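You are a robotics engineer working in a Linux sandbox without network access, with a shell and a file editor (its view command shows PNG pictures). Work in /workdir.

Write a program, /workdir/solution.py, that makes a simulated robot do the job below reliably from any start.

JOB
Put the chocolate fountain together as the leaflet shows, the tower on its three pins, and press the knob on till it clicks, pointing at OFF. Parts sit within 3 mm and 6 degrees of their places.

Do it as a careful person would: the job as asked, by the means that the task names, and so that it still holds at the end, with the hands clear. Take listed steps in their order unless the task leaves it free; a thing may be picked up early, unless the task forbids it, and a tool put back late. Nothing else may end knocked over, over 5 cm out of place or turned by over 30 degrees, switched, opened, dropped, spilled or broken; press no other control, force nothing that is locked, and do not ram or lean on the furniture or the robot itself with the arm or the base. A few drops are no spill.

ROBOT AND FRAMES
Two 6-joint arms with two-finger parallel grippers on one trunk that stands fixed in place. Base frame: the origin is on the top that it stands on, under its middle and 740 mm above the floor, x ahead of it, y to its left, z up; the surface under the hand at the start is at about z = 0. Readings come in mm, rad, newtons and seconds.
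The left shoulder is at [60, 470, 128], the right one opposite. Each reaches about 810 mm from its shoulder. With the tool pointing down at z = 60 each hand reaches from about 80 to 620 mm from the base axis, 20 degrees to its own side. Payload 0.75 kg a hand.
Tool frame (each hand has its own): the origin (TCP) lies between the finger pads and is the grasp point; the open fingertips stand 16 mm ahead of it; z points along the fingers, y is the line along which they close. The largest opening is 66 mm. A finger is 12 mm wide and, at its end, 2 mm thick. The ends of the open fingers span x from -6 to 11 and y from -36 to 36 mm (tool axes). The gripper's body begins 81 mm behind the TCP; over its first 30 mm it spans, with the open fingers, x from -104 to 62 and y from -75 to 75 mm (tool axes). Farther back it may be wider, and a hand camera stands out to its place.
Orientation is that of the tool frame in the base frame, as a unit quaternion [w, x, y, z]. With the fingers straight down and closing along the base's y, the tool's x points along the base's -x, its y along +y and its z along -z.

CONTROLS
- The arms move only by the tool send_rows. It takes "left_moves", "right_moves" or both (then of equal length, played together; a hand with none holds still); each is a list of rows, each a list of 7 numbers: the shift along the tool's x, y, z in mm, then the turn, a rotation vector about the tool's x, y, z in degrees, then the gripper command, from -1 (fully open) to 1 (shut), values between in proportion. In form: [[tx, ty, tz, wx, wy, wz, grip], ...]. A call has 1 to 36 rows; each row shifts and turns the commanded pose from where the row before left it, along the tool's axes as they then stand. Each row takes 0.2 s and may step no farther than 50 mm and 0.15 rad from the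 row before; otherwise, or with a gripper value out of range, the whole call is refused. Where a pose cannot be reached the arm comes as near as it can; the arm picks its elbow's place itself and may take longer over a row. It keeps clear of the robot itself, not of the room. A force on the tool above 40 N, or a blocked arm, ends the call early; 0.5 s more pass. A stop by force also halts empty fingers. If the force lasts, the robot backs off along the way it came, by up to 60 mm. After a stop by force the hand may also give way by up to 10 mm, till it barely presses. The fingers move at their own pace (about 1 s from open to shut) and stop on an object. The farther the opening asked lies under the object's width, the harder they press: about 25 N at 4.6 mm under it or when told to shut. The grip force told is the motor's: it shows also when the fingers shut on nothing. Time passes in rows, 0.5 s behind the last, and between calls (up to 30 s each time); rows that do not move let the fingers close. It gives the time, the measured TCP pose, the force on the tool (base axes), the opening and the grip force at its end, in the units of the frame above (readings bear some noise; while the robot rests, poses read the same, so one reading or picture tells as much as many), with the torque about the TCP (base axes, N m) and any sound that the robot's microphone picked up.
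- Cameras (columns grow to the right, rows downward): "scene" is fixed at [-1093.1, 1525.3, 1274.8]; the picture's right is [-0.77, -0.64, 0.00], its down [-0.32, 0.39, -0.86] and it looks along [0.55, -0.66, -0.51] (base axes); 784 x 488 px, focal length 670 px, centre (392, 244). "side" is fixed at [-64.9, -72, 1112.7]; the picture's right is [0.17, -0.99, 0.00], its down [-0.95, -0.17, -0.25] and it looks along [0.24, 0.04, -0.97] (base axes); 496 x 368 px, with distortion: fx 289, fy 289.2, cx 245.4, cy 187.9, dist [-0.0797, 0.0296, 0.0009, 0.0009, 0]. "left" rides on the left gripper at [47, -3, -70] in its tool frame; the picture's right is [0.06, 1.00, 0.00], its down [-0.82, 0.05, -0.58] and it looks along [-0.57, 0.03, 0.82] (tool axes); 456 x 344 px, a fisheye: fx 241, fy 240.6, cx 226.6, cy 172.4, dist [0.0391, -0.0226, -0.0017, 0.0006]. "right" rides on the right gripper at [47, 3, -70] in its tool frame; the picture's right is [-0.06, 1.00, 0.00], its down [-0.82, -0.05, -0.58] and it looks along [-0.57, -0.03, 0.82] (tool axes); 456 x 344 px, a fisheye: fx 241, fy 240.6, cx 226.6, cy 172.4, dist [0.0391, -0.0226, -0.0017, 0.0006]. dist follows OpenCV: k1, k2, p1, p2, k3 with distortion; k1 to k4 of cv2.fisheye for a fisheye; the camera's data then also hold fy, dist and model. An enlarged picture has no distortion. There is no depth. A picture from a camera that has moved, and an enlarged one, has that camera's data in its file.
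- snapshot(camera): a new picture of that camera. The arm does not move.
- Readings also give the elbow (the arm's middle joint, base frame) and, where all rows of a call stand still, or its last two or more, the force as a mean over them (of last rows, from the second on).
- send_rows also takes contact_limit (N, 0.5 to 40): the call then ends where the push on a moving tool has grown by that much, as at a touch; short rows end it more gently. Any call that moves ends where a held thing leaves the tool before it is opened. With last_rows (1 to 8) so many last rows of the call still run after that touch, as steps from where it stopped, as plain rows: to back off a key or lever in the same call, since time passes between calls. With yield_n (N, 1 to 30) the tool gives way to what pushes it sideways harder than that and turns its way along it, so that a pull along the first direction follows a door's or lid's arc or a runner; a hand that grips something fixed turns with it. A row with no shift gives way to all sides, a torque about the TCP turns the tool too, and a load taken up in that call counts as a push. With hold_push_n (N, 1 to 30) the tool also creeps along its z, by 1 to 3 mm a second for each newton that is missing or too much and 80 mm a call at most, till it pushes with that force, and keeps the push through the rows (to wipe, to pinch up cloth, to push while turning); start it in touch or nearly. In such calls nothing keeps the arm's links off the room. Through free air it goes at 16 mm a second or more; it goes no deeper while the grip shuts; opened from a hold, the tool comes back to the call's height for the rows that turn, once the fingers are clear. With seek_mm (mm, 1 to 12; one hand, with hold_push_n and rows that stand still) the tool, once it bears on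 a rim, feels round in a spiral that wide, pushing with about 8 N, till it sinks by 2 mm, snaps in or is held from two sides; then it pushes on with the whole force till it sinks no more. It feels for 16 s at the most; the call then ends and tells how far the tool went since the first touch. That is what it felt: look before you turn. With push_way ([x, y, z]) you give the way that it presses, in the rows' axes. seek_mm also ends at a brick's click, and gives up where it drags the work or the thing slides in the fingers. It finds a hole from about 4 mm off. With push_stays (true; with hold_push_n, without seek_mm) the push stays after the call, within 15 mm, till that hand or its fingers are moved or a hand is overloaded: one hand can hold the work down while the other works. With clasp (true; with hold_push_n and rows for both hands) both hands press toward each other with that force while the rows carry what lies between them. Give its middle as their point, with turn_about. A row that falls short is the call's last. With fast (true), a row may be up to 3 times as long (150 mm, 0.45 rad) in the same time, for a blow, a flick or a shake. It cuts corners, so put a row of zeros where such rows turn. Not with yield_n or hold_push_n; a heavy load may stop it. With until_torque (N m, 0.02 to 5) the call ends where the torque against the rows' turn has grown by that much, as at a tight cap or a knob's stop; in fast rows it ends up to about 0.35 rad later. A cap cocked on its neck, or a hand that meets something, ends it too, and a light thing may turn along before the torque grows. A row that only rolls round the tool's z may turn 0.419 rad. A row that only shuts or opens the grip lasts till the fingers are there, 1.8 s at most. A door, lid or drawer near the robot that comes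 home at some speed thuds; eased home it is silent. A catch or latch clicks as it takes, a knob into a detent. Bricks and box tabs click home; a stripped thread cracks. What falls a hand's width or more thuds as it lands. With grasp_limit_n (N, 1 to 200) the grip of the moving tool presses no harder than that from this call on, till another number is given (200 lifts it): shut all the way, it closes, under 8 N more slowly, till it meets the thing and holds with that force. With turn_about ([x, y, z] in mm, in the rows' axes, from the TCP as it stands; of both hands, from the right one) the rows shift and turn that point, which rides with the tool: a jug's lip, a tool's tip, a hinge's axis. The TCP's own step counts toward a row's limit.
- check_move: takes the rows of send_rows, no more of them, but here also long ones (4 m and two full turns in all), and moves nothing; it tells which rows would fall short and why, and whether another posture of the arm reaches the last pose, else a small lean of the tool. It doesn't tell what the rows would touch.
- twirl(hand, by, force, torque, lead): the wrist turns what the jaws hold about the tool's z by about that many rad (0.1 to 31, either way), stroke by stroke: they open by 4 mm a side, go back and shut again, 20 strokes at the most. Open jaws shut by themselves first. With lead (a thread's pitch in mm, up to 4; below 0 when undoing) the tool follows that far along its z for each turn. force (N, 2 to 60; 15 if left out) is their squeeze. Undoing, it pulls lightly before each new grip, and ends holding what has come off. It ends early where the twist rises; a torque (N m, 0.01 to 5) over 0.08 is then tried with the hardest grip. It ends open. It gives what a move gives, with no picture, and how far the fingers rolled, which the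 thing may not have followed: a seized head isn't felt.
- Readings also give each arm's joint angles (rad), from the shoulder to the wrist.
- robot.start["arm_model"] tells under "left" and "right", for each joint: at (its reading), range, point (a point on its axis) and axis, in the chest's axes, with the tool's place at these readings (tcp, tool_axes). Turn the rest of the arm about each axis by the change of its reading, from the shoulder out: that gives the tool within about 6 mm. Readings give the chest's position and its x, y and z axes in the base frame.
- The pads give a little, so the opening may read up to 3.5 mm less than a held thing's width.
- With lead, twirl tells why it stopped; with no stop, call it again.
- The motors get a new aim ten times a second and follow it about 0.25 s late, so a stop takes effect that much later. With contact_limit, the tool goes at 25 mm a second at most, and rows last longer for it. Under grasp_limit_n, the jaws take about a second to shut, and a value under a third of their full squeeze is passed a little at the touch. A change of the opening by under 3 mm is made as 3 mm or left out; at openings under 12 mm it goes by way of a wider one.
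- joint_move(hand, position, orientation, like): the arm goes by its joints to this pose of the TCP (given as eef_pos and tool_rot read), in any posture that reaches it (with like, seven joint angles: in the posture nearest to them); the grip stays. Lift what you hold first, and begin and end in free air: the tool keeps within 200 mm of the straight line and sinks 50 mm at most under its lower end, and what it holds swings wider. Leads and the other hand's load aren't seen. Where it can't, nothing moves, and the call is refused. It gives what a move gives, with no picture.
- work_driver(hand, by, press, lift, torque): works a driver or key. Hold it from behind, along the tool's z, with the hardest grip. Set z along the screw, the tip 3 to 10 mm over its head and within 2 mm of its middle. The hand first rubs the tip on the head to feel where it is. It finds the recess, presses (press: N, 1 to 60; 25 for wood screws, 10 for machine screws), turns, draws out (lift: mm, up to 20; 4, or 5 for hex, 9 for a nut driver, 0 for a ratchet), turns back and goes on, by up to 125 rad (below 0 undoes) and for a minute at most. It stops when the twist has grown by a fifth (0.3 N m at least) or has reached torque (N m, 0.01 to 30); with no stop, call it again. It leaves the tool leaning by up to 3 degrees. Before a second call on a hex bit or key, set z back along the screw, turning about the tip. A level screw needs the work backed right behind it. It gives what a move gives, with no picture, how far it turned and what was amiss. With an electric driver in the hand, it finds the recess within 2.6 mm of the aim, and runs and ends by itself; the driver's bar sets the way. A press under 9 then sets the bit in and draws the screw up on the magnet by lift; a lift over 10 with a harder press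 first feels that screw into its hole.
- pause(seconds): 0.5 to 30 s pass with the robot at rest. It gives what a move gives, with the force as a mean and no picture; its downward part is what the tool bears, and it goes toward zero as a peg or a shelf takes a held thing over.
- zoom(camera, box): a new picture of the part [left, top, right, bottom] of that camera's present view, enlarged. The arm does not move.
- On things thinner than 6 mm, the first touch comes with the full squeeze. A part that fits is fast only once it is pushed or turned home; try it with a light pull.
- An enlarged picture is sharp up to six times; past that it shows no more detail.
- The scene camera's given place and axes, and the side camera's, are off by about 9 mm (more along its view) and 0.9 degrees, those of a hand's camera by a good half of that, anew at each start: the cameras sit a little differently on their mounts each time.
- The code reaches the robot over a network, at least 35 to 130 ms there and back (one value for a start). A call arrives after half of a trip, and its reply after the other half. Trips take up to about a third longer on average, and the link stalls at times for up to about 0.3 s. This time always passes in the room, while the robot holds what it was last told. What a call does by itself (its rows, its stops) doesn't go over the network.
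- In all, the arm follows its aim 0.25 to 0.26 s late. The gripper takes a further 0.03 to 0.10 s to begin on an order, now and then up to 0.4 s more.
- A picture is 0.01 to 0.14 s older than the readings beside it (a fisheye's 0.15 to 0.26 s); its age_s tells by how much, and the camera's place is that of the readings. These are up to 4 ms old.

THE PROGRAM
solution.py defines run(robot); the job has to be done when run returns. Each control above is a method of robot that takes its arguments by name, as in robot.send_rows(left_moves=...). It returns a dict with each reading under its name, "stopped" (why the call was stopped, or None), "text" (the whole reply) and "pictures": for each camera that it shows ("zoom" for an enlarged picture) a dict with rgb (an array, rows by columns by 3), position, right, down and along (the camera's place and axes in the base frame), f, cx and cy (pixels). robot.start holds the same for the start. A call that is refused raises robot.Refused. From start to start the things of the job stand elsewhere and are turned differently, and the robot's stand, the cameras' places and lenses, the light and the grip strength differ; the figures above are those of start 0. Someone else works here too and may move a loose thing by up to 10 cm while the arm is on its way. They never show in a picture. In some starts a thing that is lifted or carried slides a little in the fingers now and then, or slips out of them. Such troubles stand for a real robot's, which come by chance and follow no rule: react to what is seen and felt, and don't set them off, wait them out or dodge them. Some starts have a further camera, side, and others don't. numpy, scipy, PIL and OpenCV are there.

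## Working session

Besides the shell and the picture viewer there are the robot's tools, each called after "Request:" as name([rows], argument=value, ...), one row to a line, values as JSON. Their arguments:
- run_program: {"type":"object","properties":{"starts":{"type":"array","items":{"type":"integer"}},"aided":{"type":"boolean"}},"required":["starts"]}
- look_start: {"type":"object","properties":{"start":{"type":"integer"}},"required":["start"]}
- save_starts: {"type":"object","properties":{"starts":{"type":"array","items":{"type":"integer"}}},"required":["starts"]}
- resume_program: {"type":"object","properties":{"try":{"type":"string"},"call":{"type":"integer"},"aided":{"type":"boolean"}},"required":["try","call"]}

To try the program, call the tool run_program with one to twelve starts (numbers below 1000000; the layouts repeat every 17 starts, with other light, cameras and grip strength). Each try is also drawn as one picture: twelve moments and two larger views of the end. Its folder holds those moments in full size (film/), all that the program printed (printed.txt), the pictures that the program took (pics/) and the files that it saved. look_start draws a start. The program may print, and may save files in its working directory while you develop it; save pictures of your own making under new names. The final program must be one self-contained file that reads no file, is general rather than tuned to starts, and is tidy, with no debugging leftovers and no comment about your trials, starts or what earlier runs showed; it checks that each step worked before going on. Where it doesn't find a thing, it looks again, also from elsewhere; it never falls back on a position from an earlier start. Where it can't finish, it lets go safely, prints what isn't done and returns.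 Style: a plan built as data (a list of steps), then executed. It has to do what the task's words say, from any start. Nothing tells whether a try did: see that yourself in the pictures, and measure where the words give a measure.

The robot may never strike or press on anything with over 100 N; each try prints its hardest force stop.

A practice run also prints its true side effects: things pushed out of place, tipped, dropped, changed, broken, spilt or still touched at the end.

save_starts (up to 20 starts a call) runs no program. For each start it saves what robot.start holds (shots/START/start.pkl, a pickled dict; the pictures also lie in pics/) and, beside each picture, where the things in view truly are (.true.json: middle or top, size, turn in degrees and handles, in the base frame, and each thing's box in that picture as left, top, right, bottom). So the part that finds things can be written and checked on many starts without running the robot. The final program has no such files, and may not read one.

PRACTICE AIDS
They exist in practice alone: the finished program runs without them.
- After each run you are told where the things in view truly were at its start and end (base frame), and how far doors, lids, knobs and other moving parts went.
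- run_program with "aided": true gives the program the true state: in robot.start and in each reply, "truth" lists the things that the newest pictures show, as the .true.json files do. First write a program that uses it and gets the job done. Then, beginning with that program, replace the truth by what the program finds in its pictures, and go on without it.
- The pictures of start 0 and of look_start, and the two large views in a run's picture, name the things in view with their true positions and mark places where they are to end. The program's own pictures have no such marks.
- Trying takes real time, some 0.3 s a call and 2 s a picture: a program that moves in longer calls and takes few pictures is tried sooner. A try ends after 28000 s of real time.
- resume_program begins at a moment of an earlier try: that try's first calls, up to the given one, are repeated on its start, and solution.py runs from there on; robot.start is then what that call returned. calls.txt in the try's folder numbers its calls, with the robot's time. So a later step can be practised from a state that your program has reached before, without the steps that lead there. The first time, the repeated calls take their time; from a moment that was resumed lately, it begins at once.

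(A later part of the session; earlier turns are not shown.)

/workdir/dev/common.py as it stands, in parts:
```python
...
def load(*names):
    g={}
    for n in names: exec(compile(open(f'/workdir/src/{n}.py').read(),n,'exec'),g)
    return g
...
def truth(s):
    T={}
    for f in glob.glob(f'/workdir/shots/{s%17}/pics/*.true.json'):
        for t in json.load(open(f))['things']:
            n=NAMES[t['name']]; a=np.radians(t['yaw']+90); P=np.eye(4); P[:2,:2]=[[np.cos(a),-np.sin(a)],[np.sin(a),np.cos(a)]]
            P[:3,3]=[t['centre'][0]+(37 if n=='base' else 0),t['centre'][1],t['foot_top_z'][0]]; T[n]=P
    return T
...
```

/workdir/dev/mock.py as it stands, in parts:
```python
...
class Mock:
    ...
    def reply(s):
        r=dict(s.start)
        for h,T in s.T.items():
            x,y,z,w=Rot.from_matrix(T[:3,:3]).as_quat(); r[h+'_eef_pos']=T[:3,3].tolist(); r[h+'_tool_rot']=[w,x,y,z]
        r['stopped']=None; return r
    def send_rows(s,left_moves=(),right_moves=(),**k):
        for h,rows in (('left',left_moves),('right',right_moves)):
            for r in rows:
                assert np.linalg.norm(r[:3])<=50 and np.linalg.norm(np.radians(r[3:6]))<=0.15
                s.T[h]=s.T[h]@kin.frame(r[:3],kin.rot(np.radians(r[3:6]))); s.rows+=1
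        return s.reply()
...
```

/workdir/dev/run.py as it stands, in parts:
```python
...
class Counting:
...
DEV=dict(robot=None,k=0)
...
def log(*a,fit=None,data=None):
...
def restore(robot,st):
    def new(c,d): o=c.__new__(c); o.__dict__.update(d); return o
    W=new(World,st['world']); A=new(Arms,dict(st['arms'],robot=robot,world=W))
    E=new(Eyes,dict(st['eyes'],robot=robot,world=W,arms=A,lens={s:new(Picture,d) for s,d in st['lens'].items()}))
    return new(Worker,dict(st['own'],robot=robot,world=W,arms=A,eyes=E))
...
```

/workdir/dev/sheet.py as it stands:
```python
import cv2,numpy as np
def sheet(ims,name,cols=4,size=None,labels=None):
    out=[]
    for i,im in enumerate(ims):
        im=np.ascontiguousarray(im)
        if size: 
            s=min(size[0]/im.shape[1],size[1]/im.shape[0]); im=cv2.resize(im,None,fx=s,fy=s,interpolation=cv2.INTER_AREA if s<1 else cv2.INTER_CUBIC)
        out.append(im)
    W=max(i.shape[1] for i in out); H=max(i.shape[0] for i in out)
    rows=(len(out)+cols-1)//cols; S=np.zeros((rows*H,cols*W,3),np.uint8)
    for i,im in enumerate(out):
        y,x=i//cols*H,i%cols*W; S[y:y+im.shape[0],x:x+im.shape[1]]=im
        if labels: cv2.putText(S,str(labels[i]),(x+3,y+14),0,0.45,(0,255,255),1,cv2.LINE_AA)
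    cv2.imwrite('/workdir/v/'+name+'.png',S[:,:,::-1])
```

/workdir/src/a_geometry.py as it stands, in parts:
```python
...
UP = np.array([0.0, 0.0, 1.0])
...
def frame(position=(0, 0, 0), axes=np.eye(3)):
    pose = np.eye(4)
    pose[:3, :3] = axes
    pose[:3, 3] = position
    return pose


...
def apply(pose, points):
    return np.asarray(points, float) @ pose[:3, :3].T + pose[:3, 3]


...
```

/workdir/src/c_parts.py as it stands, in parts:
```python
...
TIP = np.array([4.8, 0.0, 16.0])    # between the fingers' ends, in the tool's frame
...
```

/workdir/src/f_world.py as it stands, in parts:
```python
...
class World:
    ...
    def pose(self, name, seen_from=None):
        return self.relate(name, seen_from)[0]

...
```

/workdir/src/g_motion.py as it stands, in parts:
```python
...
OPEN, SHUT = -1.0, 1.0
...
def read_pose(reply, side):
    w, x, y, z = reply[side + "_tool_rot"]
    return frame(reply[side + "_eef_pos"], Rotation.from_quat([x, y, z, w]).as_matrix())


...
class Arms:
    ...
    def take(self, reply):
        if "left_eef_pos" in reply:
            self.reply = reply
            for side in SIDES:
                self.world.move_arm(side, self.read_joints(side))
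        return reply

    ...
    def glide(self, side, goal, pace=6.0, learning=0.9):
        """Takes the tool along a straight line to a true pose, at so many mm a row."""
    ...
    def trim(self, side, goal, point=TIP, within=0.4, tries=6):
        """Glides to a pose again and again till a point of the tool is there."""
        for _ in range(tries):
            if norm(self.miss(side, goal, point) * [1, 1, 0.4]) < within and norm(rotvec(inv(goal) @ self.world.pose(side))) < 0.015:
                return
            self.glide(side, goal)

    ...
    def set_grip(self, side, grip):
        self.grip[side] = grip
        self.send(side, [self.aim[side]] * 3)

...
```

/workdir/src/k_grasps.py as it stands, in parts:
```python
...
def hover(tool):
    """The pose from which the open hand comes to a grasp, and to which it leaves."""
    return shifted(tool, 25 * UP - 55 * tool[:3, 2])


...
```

```bash
cd /workdir && cat build.py dev/run.py dev/common.py dev/mock.py dev/l.sh dev/f.py dev/t15.py dev/t16.py; tail -30 runs/020_start13/log.txt | cut -c1-900
```

```text
"""python build.py [last=8] [state file to resume from]   |   python build.py final"""
import glob,sys,re,pickle
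parts=[open(f).read().strip('\n') for f in sorted(glob.glob('/workdir/src/[a-y]_*.py'))]
a=sys.argv[1:]
if a[:1]==['final']:
    text='\n\n\n'.join(parts+[open('/workdir/src/z_run.py').read().strip('\n')])+'\n'
    text=re.sub(r'^ *log\(.*\n','',text,flags=re.M)
else:
    res=a[1] if len(a)>1 else None
    if res: res='/workdir/'+res; print('resume at call',pickle.load(open(res,'rb'))['n'])
    text='\n\n\n'.join(parts+[f'LAST={int(a[0]) if a else 8}; RESUME={res!r}',open('/workdir/dev/run.py').read(),open('/workdir/dev/over.py').read()])
open('/workdir/solution.py','w').write(text)
import pickle,time,base64,traceback,os
np.set_printoptions(precision=2,suppress=True,linewidth=200)
class Counting:
    def __init__(s,robot,n=0): s.robot,s.n,s.start,s.Refused,s.t=robot,n,robot.start,robot.Refused,0
    def __getattr__(s,k):
        def f(**a):
            r=getattr(s.robot,k)(**a); s.n+=1; s.t=r.get('time_s',s.t)
            extra={x:y for x,y in r.items() if not x.startswith(("left_","right_","chest")) and "allow a turn" not in x and x not in('text','pictures','time_s') and y}
            if extra: log('REPLY',k,extra)
            return r
        return f
DEV=dict(robot=None,k=0)
def keep(name,x):
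    with open(name,'ab') as f: pickle.dump(x,f)
def log(*a,fit=None,data=None):
    if data is not None: return keep('moves.pkl',dict(data,n=DEV['robot'].n))
    line=' '.join(f'{x:.2f}' if isinstance(x,(float,np.floating)) else str(x) for x in a)
    if fit is not None and DEV.get('draw',True) and DEV.get('surveyed'):
        DEV['k']+=1; pic=fit.pictures[0]; im=pic.rgb.copy()
        for pose,col in ((fit.guess,(0,120,255)),(fit.pose,(0,255,0))):
            o=Outline(pic,fit.shape,pose,fit.others,6)
            for u,v in o.pixels(pose): cv2.circle(im,(int(round(u*8)),int(round(v*8))),4,col,-1,cv2.LINE_AA,3)
        cv2.putText(im,f"{DEV['k']} {a[1]} {fit.match:.2f}",(3,14),0,0.45,(0,255,255),1,cv2.LINE_AA)
        key=lambda sh: next((n for n in SHAPES if SHAPES[n][0] is sh[0]),None) or (2*(sh[0].corners[:,1].min()+0.2),len(sh))
        keep('fits.pkl',dict(k=DEV['k'],name=a[1],kind=a[0],side=a[2] if a[0]=='measure' else None,jpg=cv2.imencode('.jpg',pic.rgb,[cv2.IMWRITE_JPEG_QUALITY,97])[1],f=pic.f,centre=pic.centre,bend=pic.bend,pose=fit.pose,guess=fit.guess,prior=fit.prior,match=fit.match,others=[(key(sh),P) for sh,P in fit.others]))
        os.makedirs('fits',exist_ok=True); cv2.imwrite(f"fits/{DEV['k']:03d}.jpg",im[:,:,::-1]); line+=f" #{DEV['k']}"
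    if a[0]=='measure' and a[3] and a[6]<12: line='. '+line
    with open('log.txt','a') as f: f.write(f"{DEV['robot'].n} {line}\n")
def dump(w,k):
    a=dict(w.arms.__dict__); [a.pop(x) for x in('robot','world')]; a['reply']={x:y for x,y in a['reply'].items() if x!='pictures'}
    e={x:y for x,y in w.eyes.__dict__.items() if x not in('robot','world','arms','lens')}
    lens={s:{x:y for x,y in p.__dict__.items() if x not in('rgb','levels')} for s,p in w.eyes.lens.items()}
    o={x:y for x,y in w.__dict__.items() if x not in('robot','world','arms','eyes')}
    pickle.dump(dict(n=w.robot.n,k=k,world=w.world.__dict__,arms=a,eyes=e,lens=lens,own=o),open(f'state{k}.pkl','wb'))
    log('STATE',k,'t',w.robot.t,'cpu',time.process_time())
def restore(robot,st):
    def new(c,d): o=c.__new__(c); o.__dict__.update(d); return o
    W=new(World,st['world']); A=new(Arms,dict(st['arms'],robot=robot,world=W))
    E=new(Eyes,dict(st['eyes'],robot=robot,world=W,arms=A,lens={s:new(Picture,d) for s,d in st['lens'].items()}))
    return new(Worker,dict(st['own'],robot=robot,world=W,arms=A,eyes=E))
def scene(w,point,half):
    if 'scene' not in DEV: DEV['scene']=w.robot.snapshot(camera='scene')['pictures']['scene']
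    p=DEV['scene']; d=point-p['position']; u=p['cx']+p['f']*(d@p['right'])/(d@p['along']); v=p['cy']+p['f']*(d@p['down'])/(d@p['along'])
    return w.robot.zoom(camera='scene',box=[int(u-half),int(v-half),int(u+half),int(v+half)])['pictures']['zoom']['rgb']
def run(robot):
    st=pickle.load(open(RESUME,'rb')) if RESUME else None
    R=DEV['robot']=Counting(robot,st['n'] if st else 0)
    try:
        if st: w=restore(R,st)
        else: w=Worker(R); w.survey()
        DEV['surveyed']=True
        for k in range(st['k'] if st else 0,LAST):
            dump(w,k); w.do(PLAN[k])
        dump(w,LAST)
    except Exception:
        log(traceback.format_exc()); print(traceback.format_exc().splitlines()[-1][:200])
import sys,glob,pickle,json,time
sys.path.insert(0,'/workdir/dev')
from sheet import sheet
def load(*names):
    g={}
    for n in names: exec(compile(open(f'/workdir/src/{n}.py').read(),n,'exec'),g)
    return g
import numpy as np
np.set_printoptions(precision=2,suppress=True,linewidth=200)
def data(n): return pickle.load(open(glob.glob(f'/workdir/runs/{n:03d}_*/data.pkl')[0],'rb'))
import cv2
def draw(G,pic,items,scale=1,others=()):
    im=cv2.resize(pic.rgb,None,fx=scale,fy=scale,interpolation=cv2.INTER_CUBIC)
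    cols=[(0,255,0),(0,255,255),(255,0,255),(255,255,0),(60,120,255)]
    for k,(shape,pose) in enumerate(items):
        o=G['Outline'](pic,shape,pose,[x for j,x in enumerate(items) if j!=k]+list(others),6/scale)
        for u,v in (o.pixels(pose)+0.5)*scale-0.5: cv2.circle(im,(int(round(u*8)),int(round(v*8))),5,cols[k%5],-1,cv2.LINE_AA,3)
    return im
def campose(p):
    R=np.array([p['right'],p['down'],p['along']]).T; u,_,v=np.linalg.svd(R); T=np.eye(4); T[:3,:3]=u@v; T[:3,3]=p['position']; return T
NAMES={'fountain basin':'basin','fountain auger':'auger','fountain tower':'tower','large fountain tier':'large','middle fountain tier':'middle','small fountain tier':'small','fountain crown':'crown','fountain knob':'knob','fountain base':'base','auger stand':'stand','leaflet':'leaflet'}
def truth(s):
    T={}
    for f in glob.glob(f'/workdir/shots/{s%17}/pics/*.true.json'):
        for t in json.load(open(f))['things']:
            n=NAMES[t['name']]; a=np.radians(t['yaw']+90); P=np.eye(4); P[:2,:2]=[[np.cos(a),-np.sin(a)],[np.sin(a),np.cos(a)]]
            P[:3,3]=[t['centre'][0]+(37 if n=='base' else 0),t['centre'][1],t['foot_top_z'][0]]; T[n]=P
    return T
def loadpic(f):
    d=json.load(open(f.replace('.png','.json'))); d['rgb']=cv2.imread(f)[:,:,::-1]; return d
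def records(f):
    out=[]
    with open(f,'rb') as h:
        while True:
            try: out.append(pickle.load(h))
            except EOFError: return out
"""kinematic stand-in for the robot, no pictures"""
from common import *
import kin
from scipy.spatial.transform import Rotation as Rot
class Refused(Exception): pass
class Mock:
    Refused=Refused
    def __init__(s,start):
        s.start=pickle.load(open(f'/workdir/shots/{start}/start.pkl','rb')); s.T={h:kin.pose(s.start,h) for h in kin.SH}; s.rows=0
    def reply(s):
        r=dict(s.start)
        for h,T in s.T.items():
            x,y,z,w=Rot.from_matrix(T[:3,:3]).as_quat(); r[h+'_eef_pos']=T[:3,3].tolist(); r[h+'_tool_rot']=[w,x,y,z]
        r['stopped']=None; return r
    def send_rows(s,left_moves=(),right_moves=(),**k):
        for h,rows in (('left',left_moves),('right',right_moves)):
            for r in rows:
                assert np.linalg.norm(r[:3])<=50 and np.linalg.norm(np.radians(r[3:6]))<=0.15
                s.T[h]=s.T[h]@kin.frame(r[:3],kin.rot(np.radians(r[3:6]))); s.rows+=1
        return s.reply()
    def joint_move(s,**k): return s.reply()
    def snapshot(s,camera): return s.reply()
#!/bin/bash
# short log: dev/l.sh RUN [from-pattern]
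sed -n "/${2:-STATE}/,\$p" /workdir/runs/$1*/log.txt | grep -v '^[0-9]* \. ' | cut -c1-${W:-150}
"""sheet of fit overlays: python dev/f.py RUN ids..."""
from common import *
d=glob.glob(f'/workdir/runs/{sys.argv[1]}*')[0]; ids=[]
for a in sys.argv[2:]: ids+=list(range(int(a.split('-')[0]),int(a.split('-')[-1])+1))
sheet([cv2.imread(f'{d}/fits/{k:03d}.jpg')[:,:,::-1] for k in ids],'a',4 if len(ids)>6 else 3)
from common import *
from mock import Mock
G=load('a_geometry','b_shapes','c_parts','d_pictures','e_arm','f_world','g_motion','h_planning','i_spotting','j_eyes','k_grasps','m_plan'); globals().update(G)
NM={'large tier':'large','middle tier':'middle','small tier':'small'}
for s in map(int,sys.argv[1:]):
    T=truth(s); T['leaflet']=T['leaflet']@frame((-96.5,0,0)); t=time.time()
    R=Mock(s); W=World(); A=Arms(R,W); W.surveyed=True
    for n in BULKS: W.put(n,None,T[NM.get(n,n)],ON_TABLE)
    out=[]
    for st in PLAN:
        goals=[W.pose(st.onto)@upright(st.seat,a) for a in around(st.turns)]
        rise=st.gates[0]+(32 if 'tier' in st.part else 10)
        c,m=choose_move(W,st.part,goals,rise)
        if m is None or c==np.inf: out.append(f'{st.part[:4]}:NONE'); g=goals[0]
        else:
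            z=(W.pose(st.part)@m.grasp.pose)[:3]; z2=(m.goal@m.grasp.pose)[:3]; g=m.goal
            out.append(f"{st.part[:4]}:{m.side[0]}{c:.1f}t{np.degrees(np.arcsin(-z[2,0])):.0f}")
        W.put(st.part,None,g,ON_TABLE)
    print(s,round(time.time()-t),' '.join(out),flush=True)
from common import *
from mock import Mock
G=load('a_geometry','b_shapes','c_parts','d_pictures','e_arm','f_world','g_motion','h_planning','i_spotting','j_eyes','k_grasps','m_plan'); globals().update(G)
NM={'large tier':'large','middle tier':'middle','small tier':'small'}
for s in map(int,sys.argv[1:]):
    T=truth(s); T['leaflet']=T['leaflet']@frame((-96.5,0,0)); t=time.time()
    R=Mock(s); W=World(); A=Arms(R,W); W.surveyed=True
    for n in BULKS: W.put(n,None,T[NM.get(n,n)],ON_TABLE)
    for st in PLAN[:-1]: W.put(st.part,None,W.pose(st.onto)@upright(st.seat,0),ON_TABLE)
    goal=W.pose('base')@upright(PLAN[-1].seat,0)
    for side in SIDES:
        C=Chooser(W,side,'knob'); print(s,side)
        for tilt in (0,10,20,30,40,50,-20,-30,-40):
            r=[]
            for az in rad(np.arange(-180,180,15)):
                axes=pointing(az,rad(tilt)); r.append(C.rate(goal,Grasp(frame(10*UP-axes@PAD,axes),28.6,0),22))
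            if min(r)<np.inf: print('%4d'%tilt,' '.join('  . ' if x==np.inf else '%4.1f'%x for x in r))
342 . measure knob left True 0.64 87 0.20 [-0.16 -0.03  0.16 -0.14 -0.12  0.  ] #132
342 . measure base left True 0.74 84 1.00 [ 0.04  0.01 -0.75 -0.    0.15 -0.03] #133
342 own view [ 0.88  0.38 10.73  0.07 -0.12  0.25]
343 . measure base right True 0.86 192 6.00 [-0.16 -0.97  0.46  0.68  0.04 -0.03] #134
343 . measure knob right True 0.50 107 1.30 [ 0.19  0.56 -0.12 -0.35  0.48  0.05] #135
343 both views [ 0.88  0.49 10.9  -0.22  0.18  0.29]
344 REPLY send_rows {'stopped': 'stopped in row 5 (left hand): it sank and bears again, or is held from two sides; the commanded pose is now the measured one', 'the left tool went since the first touch': [-0.6, 0.3, -9.9], 'stopped in row 5 (left hand)': 'it sank and bears again, or is held from two sides; the commanded pose is now the measured one'}
344 sought [ 0.76  0.15  0.59 -1.31 -1.49  0.32] 687.40
345 measure knob left False 0.47 87 0.80 [-0.08  0.06 -0.1  -0.29  0.55  0.1 ] #136
345 . measure base left True 0.79 81 1.10 [ 0.05  0.06 -0.84 -0.03  0.12 -0.07] #137
345 own view [ 0.88  0.02  0.9  -1.3  -1.53  0.33]
346 . measure base right True 0.78 192 1.90 [-0.57  0.06  0.52 -0.12 -0.13 -0.01] #138
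346 measure knob right False 0.43 104 4.20 [-1.3  -0.84  0.32 -0.34  0.44  0.04] #139
346 both views [ 1.02  0.01  0.82 -1.27 -1.52  0.33]
347 regained [ 1.01  0.    1.01 -1.27 -1.52  0.32]
348 down [ 1.15 -0.08  1.63 -0.05 -0.39  0.19] [-1.5, 3.6, 2.2] None
349 . measure knob left True 0.52 87 1.20 [-0.14  0.01 -0.06 -0.36  0.83  0.07] #140
349 . measure base left True 0.78 80 0.70 [ 0.37 -0.17 -0.27 -0.01  0.21  0.03] #141
349 own view [ 0.96  0.1   1.48 -0.25 -0.    0.22]
350 . measure base right True 0.78 192 1.00 [-0.39  0.01  0.32 -0.1  -0.13 -0.03] #142
350 measure knob right False 0.44 104 4.40 [-1.43 -0.83  0.08 -0.26  0.15  0.02] #143
350 both views [ 1.01  0.1   1.45 -0.24  0.01  0.22]
353 . measure knob left True 0.79 54 0.80 [-0.47  0.74  1.85  0.3  -0.5  -0.36] #144
353 . measure base left True 0.78 109 0.70 [ 0.43 -0.61 -0.26 -0.09 -0.02  0.04] #145
353 own view [-0.33 -0.04  1.66 -0.45  0.02 -0.12]
354 . measure base right True 0.79 181 1.10 [-0.43 -0.11  0.41 -0.02 -0.11 -0.03] #146
354 . measure knob right True 0.56 203 1.90 [-0.15 -1.1   0.29 -1.81  0.17 -1.26] #147
354 both views [-0.44 -0.52  1.63 -2.21  0.21 -0.89]
354 RESULT knob [-0.44 -0.52  1.63 -2.21  0.21 -0.89]
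354 STATE 8 t 696.70 cpu 20.71
```

```bash
cd /workdir && ls runs/020_start13 runs/020_start13/film | head -60; cat runs/020_start13/printed.txt | head; tail -5 runs/020_start13/calls.txt; cat > dev/t19.py <<'E'
from common import *
for s in range(17):
    T=truth(s)
    print('%2d'%s,' '.join('%s(%d,%d%s)'%(n[:3],T[n][0,3],T[n][1,3],',%d'%np.degrees(np.arctan2(T[n][1,0],T[n][0,0])) if n in('knob','leaflet') else '') for n in ('base','basin','auger','tower','large','middle','small','crown','knob','leaflet')))
E
cd dev && python t19.py; cat /workdir/shots/3/pics/*scene.true.json | head -c 1500
```

```text
runs/020_start13:
calls.txt
film
film.png
fits
fits.pkl
log.txt
moves.pkl
pics
printed.txt
solution.py
state3.pkl
state4.pkl
state5.pkl
state6.pkl
state7.pkl
state8.pkl

runs/020_start13/film:
00_290s.png
01_308s.png
02_343s.png
03_364s.png
04_407s.png
05_431s.png
06_479s.png
07_506s.png
08_563s.png
09_593s.png
10_665s.png
11_697s.png
350 690.9 s zoom
351 692.5 s send_rows
352 696.7 s send_rows
353 696.8 s snapshot
354 697.0 s zoom
 0 bas(360,100) bas(373,396) aug(445,225) tow(553,165) lar(159,-112) mid(405,-104) sma(326,-229) cro(73,-240) kno(188,212,-63) lea(606,-175,4)
 1 bas(310,150) bas(305,447) aug(395,275) tow(531,248) lar(174,-37) mid(327,-35) sma(96,-179) cro(381,-180) kno(66,162,63) lea(558,-95,-2)
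 2 bas(410,150) bas(280,441) aug(553,274) tow(459,413) lar(313,-31) mid(569,140) sma(460,-11) cro(452,-204) kno(186,228,-1) lea(658,-216,4)
 3 bas(260,100) bas(191,312) aug(356,250) tow(448,374) lar(144,-57) mid(289,-104) sma(-6,-144) cro(116,-331) kno(47,212,140) lea(514,-267,3)
 4 bas(410,150) bas(282,432) aug(577,204) tow(674,424) lar(305,-65) mid(456,-13) sma(343,-207) cro(492,-183) kno(579,322,-93) lea(662,-108,3)
 5 bas(410,150) bas(263,433) aug(520,287) tow(485,465) lar(291,-9) mid(437,-29) sma(250,-164) cro(417,-172) kno(193,195,25) lea(655,-208,-7)
 6 bas(410,150) bas(287,464) aug(557,157) tow(606,478) lar(362,-16) mid(499,-98) sma(229,-178) cro(401,-239) kno(196,254,37) lea(669,-150,0)
 7 bas(410,150) bas(259,402) aug(557,247) tow(539,370) lar(237,-37) mid(440,-71) sma(336,-231) cro(447,-257) kno(161,219,93) lea(636,-62,-1)
 8 bas(360,0) bas(297,272) aug(454,179) tow(584,180) lar(246,-159) mid(395,-212) sma(136,-335) cro(451,-333) kno(108,145,-6) lea(622,-271,-4)
 9 bas(410,150) bas(277,436) aug(479,297) tow(617,357) lar(160,-4) mid(459,-1) sma(321,-219) cro(494,-153) kno(176,237,-169) lea(673,-138,-3)
10 bas(310,150) bas(253,362) aug(427,292) tow(426,461) lar(173,-22) mid(478,127) sma(152,-226) cro(286,-219) kno(124,320,159) lea(572,-200,3)
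11 bas(410,150) bas(353,436) aug(575,174) tow(531,444) lar(298,-44) mid(440,-4) sma(267,-209) cro(472,-125) kno(213,264,-46) lea(632,-205,3)
12 bas(410,150) bas(342,450) aug(579,237) tow(612,362) lar(239,-43) mid(434,-86) sma(229,-203) cro(346,-213) kno(174,216,26) lea(651,-145,1)
13 bas(410,150) bas(322,412) aug(503,306) tow(508,455) lar(183,-22) mid(571,171) sma(304,-206) cro(449,-160) kno(251,256,69) lea(645,-181,11)
14 bas(410,150) bas(361,516) aug(547,203) tow(379,312) lar(130,76) mid(470,-84) sma(191,-173) cro(474,-211) kno(231,180,-89) lea(665,-156,-1)
15 bas(410,150) bas(305,457) aug(550,201) tow(604,335) lar(360,-8) mid(210,-14) sma(345,-183) cro(133,-137) kno(488,-12,-125) lea(682,-178,0)
16 bas(410,150) bas(321,444) aug(506,282) tow(657,294) lar(286,-42) mid(468,-10) sma(276,-209) cro(431,-144) kno(117,192,-42) lea(664,-132,5)
{"time_s": 0.0, "things": [{"name": "fountain basin", "centre": [191.0, 312.0, 17.0], "size": [172.0, 172.0, 34.0], "yaw": 172.0, "tilt": 0, "foot_top_z": [0.0, 34.0], "box": [245, 357, 329, 431]}, {"name": "fountain auger", "centre": [356.0, 250.0, 92.0], "size": [22.0, 22.0, 160.0], "yaw": -70.0, "tilt": 0, "foot_top_z": [12.0, 172.0], "box": [243, 298, 259, 343]}, {"name": "fountain tower", "centre": [448.0, 374.0, 83.0], "size": [80.0, 80.0, 166.0], "yaw": 73.0, "tilt": 0, "foot_top_z": [0.0, 166.0], "box": [148, 282, 195, 368]}, {"name": "large fountain tier", "centre": [144.0, -57.0, 19.0], "size": [124.0, 124.0, 38.0], "yaw": 173.0, "tilt": 0, "foot_top_z": [0.0, 38.0], "box": [406, 296, 465, 338]}, {"name": "middle fountain tier", "centre": [289.0, -104.0, 17.0], "size": [100.0, 100.0, 34.0], "yaw": -77.0, "tilt": 0, "foot_top_z": [0.0, 34.0], "box": [377, 261, 422, 293]}, {"name": "small fountain tier", "centre": [-6.0, -144.0,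 15.0], "size": [78.0, 78.0, 30.0], "yaw": 162.0, "tilt": 0, "foot_top_z": [0.0, 30.0], "box": [500, 314, 538, 344]}, {"name": "fountain crown", "centre": [116.0, -331.0, 14.0], "size": [58.0, 58.0, 28.0], "yaw": 98.0, "tilt": 0, "foot_top_z": [0.0, 28.0], "box": [521, 253, 536, 272]}, {"name": "fountain knob", "centre": [47.0, 212.0, 9.0], "size": [29.0, 29.0, 17.0], "yaw": 50.0, "tilt": 0, "foot_top_z": [0.0, 17.0], "box": [369, 404, 386, 423]}, {"name": "auger stand", "centre": [356.0, 250.0, 13.0], "size": [70.0, 70.0, 25.0], "yaw": -70.0, 
```

View /workdir/start0/pics/000_scene.png

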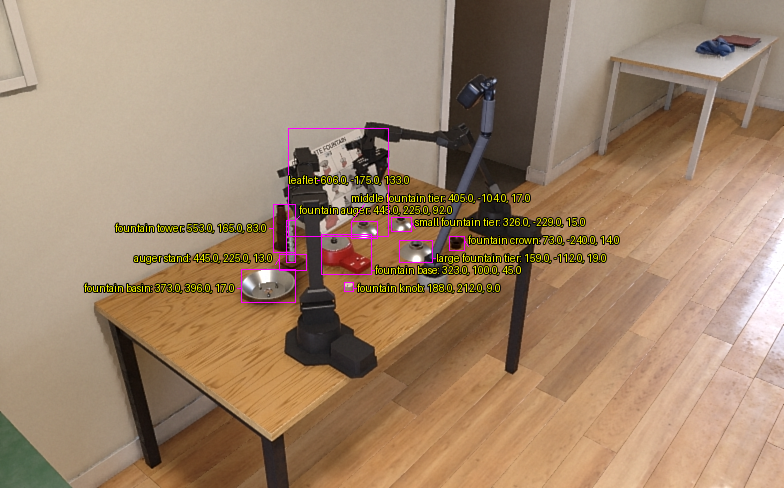

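```bash
cd /workdir && cat > dev/over.py <<'E'
def run(robot):
    st=pickle.load(open(RESUME,'rb'))
    R=DEV['robot']=Counting(robot,st['n']); w=restore(R,st); DEV['surveyed']=True
    W,A,E=w.world,w.arms,w.eyes; side='left'
    try:
        axes=W.pose(side)[:3,:3]
        log('axes',axes[:,2])
        A.set_grip(side,SHUT)
        top=apply(W.pose('knob'),(0,0,17))
        def tool(h): return frame(top+h*UP-axes@TIP,axes)
        A.glide(side,tool(15)); A.trim(side,tool(5))
        log('tip',apply(W.pose(side),TIP)-top,A.reply[side+'_ft_force'])
        way=(W.pose(side)[:3,:3].T@-UP).tolist()
        for f in (4,8,12,16,20,25,30):
            r=A.take(R.send_rows(left_moves=[[0,0,0,0,0,0,1]]*8,hold_push_n=f,push_way=way))
            log(f,'tip',apply(W.pose(side),TIP)-top,r[side+'_ft_force'],r['time_s'])
            if f==4: log(r['text'])
            if r.get('sound'): log(r['text']); break
        A.aim[side]=read_pose(A.reply,side)
        A.glide(side,hover(W.pose(side)))
    except Exception:
        log(traceback.format_exc()); print(traceback.format_exc().splitlines()[-1][:200])
E
python build.py 8 runs/020_start13/state8.pkl
```

```text
resume at call 354
```

Request:
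resume_program(try="runs/020_start13", call=354)

```text
start 13: the program ran to its end; ended at 734 s after 16 calls; force stops 1, the hardest at 46 N; side effects: none; picture: runs/021_start13/film.png
truly, at the start (base frame, mm): fountain basin middle [322.0, 412.0, 17.0], turned 57.0 degrees; fountain auger middle [503.0, 306.0, 92.0], turned -82.0 degrees; fountain tower middle [508.0, 455.0, 83.0], turned 17.0 degrees; large fountain tier middle [183.0, -22.0, 19.0], turned 12.0 degrees; middle fountain tier middle [571.0, 171.0, 17.0], turned -72.0 degrees; small fountain tier middle [304.0, -206.0, 15.0], turned 24.0 degrees; fountain crown middle [449.0, -160.0, 14.0], turned -20.0 degrees; fountain knob middle [251.0, 256.0, 9.0], turned -21.0 degrees; auger stand middle [503.0, 306.0, 13.0], turned -82.0 degrees; fountain base middle [373.0, 150.0, 45.0], turned -90.0 degrees; leaflet middle [645.0, -181.0, 133.0], turned -79.0 degrees
truly, at the end (base frame, mm): fountain basin middle [409.0, 150.0, 79.0], turned 30.0 degrees; fountain auger middle [410.0, 150.0, 152.0], turned -90.0 degrees; fountain tower middle [410.0, 149.0, 157.0], turned 31.0 degrees; large fountain tier middle [409.0, 149.0, 131.0], turned 67.0 degrees; middle fountain tier middle [409.0, 149.0, 171.0], turned -58.0 degrees; small fountain tier middle [410.0, 150.0, 207.0], turned 26.0 degrees; fountain crown middle [410.0, 149.0, 242.0], turned -20.0 degrees; fountain knob middle [298.0, 150.0, 39.0], turned -86.0 degrees; fountain base middle [373.0, 150.0, 45.0], turned -90.0 degrees; auger stand middle [502.0, 306.0, 13.0], turned -82.0 degrees; leaflet middle [645.0, -181.0, 133.0], turned -79.0 degrees
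```

```bash
cd /workdir && cat runs/021_start13/log.txt | cut -c1-700
```

```text
354 axes [ 0.34  0.01 -0.94]
362 tip [-0.01 -0.34  4.43] [1.3, -3.8, -0.6]
363 4 tip [ 2.41 -3.82  2.24] [-2.1, -0.1, 11.8] 717.70
363 time_s: 717.7
left_eef_pos: [300.9, 137.6, 69.8]
left_tool_rot: [0.21, 0.054, 0.976, 0.008]
left_ft_force: [-2.1, -0.1, 11.8]
left_mean force: [-0.64, -1.94, 5.28]
left_wrist_torque: [0.31, 0.26, 0.15]
left_finger_gap: 0.0
left_gripper_force: 24.4
left_joint angles: [1.122, 0.185, 0.0, 1.948, -0.496, 0.874, 1.307]
left_elbow: [108.9, 367.9, 412.0]
right_eef_pos: [297.5, 18.8, 137.1]
right_tool_rot: [0.265, -0.638, 0.672, 0.266]
right_ft_force: [0.5, -0.5, 0.1]
right_mean force: [0.19, 0.49, 0.34]
right_wrist_torque: [-0.02, 0.0, 0.04]
right_finger_gap: 66.1
right_gripper_force: 0.0
right_joint angles: [0.981, 0.297, 0.0, 1.676, 0.709, 0.607, -1.014]
right_elbow: [139.9, -350.1, 397.9]
left joints allow a turn about the tool's z of: [4.363, -1.745]
chest position: [-0.0, -0.1, 128.0]
chest axes: [[1.0, 0.0, 0.0001], [0.0, 1.0, 0.0], [-0.0001, 0.0, 1.0]]
364 8 tip [ 2.49 -4.    2.07] [-2.6, -1.6, 12.7] 719.90
365 12 tip [ 3.05 -4.49  1.76] [-4.9, 2.2, 14.6] 722.10
366 REPLY send_rows {'heard': 'snap'}
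366 16 tip [ 2.95 -4.57  1.05] [-4.8, 3.2, 19.9] 724.30
367 20 tip [ 3.   -4.73  1.04] [-5.3, 2.5, 19.7] 726.50
368 25 tip [ 2.94 -4.85  1.04] [-7.6, 3.6, 25.5] 728.70
369 REPLY send_rows {'stopped': 'stopped in row 4 (left hand): the force on the tool passed its limit at 46 N (the readings are from after the stop); the commanded pose is now the measured one', 'stops so far': '1, the hardest at 46 N', 'stopped in row 4 (left hand)': 'the force on the tool passed its limit at 46 N (the readings are from after the stop); the commanded pose is now the measured one'}
369 30 tip [ 3.55 -6.59  1.92] [-0.3, 0.6, -0.1] 730.00
370 REPLY send_rows {'stops so far': '1, the hardest at 46 N'}
```

```bash
cd /workdir && grep -h heard runs/*/log.txt | cut -c1-120; grep -n "knob" runs/020_start13/log.txt | cut -c1-120 | head -20; cd dev && python f.py 020 120-123 128-129 135 144 147
```

```text
366 REPLY send_rows {'heard': 'snap'}
206:318 measure knob left False 0.48 185 1.60 [ 0.6   0.43 -0.02 -0.39 -0.38  0.02] #117
207:318 turn knob [0.12 0.15 0.26 0.25 0.24 0.34 0.89 0.9  0.88 0.28 0.2  0.18 0.13 0.14 0.17 0.17 0.21 0.18 0.12 0.09 0
208:318 . measure knob left True 0.50 215 3.80 [ 0.78 -0.04 -0.37 -0.4   0.26  1.14] #119
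210:322 measure knob left False 0.47 238 1.70 [-1.49 -0.69 -0.37 -0.03 -0.04  0.55] #120
211:324 measure knob left False 0.49 237 3.90 [-0.12 -0.58 -1.81 -0.42 -0.14 -0.6 ] #121
212:327 . measure knob left True 0.51 236 3.30 [-0.29 -0.32 -1.42  0.47  0.01 -0.8 ] #122
215:330 . measure knob left True 0.52 228 1.00 [ 0.63  0.48 -0.63  0.43 -0.67 -0.71] #123
217:333 . measure knob left True 0.62 87 0.60 [-0.51 -0.04  0.16 -0.04 -0.16  0.02] #124
221:334 measure knob right False 0.50 112 2.90 [-1.27  0.9   0.19 -0.2   0.49  0.06] #127
223:336 . measure knob left True 0.63 87 0.60 [-0.36 -0.07  0.17 -0.13 -0.37  0.01] #128
227:337 . measure knob right True 0.50 111 4.00 [-0.93  1.07 -0.21 -0.18  0.92  0.04] #131
231:342 . measure knob left True 0.64 87 0.20 [-0.16 -0.03  0.16 -0.14 -0.12  0.  ] #132
235:343 . measure knob right True 0.50 107 1.30 [ 0.19  0.56 -0.12 -0.35  0.48  0.05] #135
239:345 measure knob left False 0.47 87 0.80 [-0.08  0.06 -0.1  -0.29  0.55  0.1 ] #136
243:346 measure knob right False 0.43 104 4.20 [-1.3  -0.84  0.32 -0.34  0.44  0.04] #139
247:349 . measure knob left True 0.52 87 1.20 [-0.14  0.01 -0.06 -0.36  0.83  0.07] #140
251:350 measure knob right False 0.44 104 4.40 [-1.43 -0.83  0.08 -0.26  0.15  0.02] #143
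253:353 . measure knob left True 0.79 54 0.80 [-0.47  0.74  1.85  0.3  -0.5  -0.36] #144
257:354 . measure knob right True 0.56 203 1.90 [-0.15 -1.1   0.29 -1.81  0.17 -1.26] #147
259:354 RESULT knob [-0.44 -0.52  1.63 -2.21  0.21 -0.89]
```

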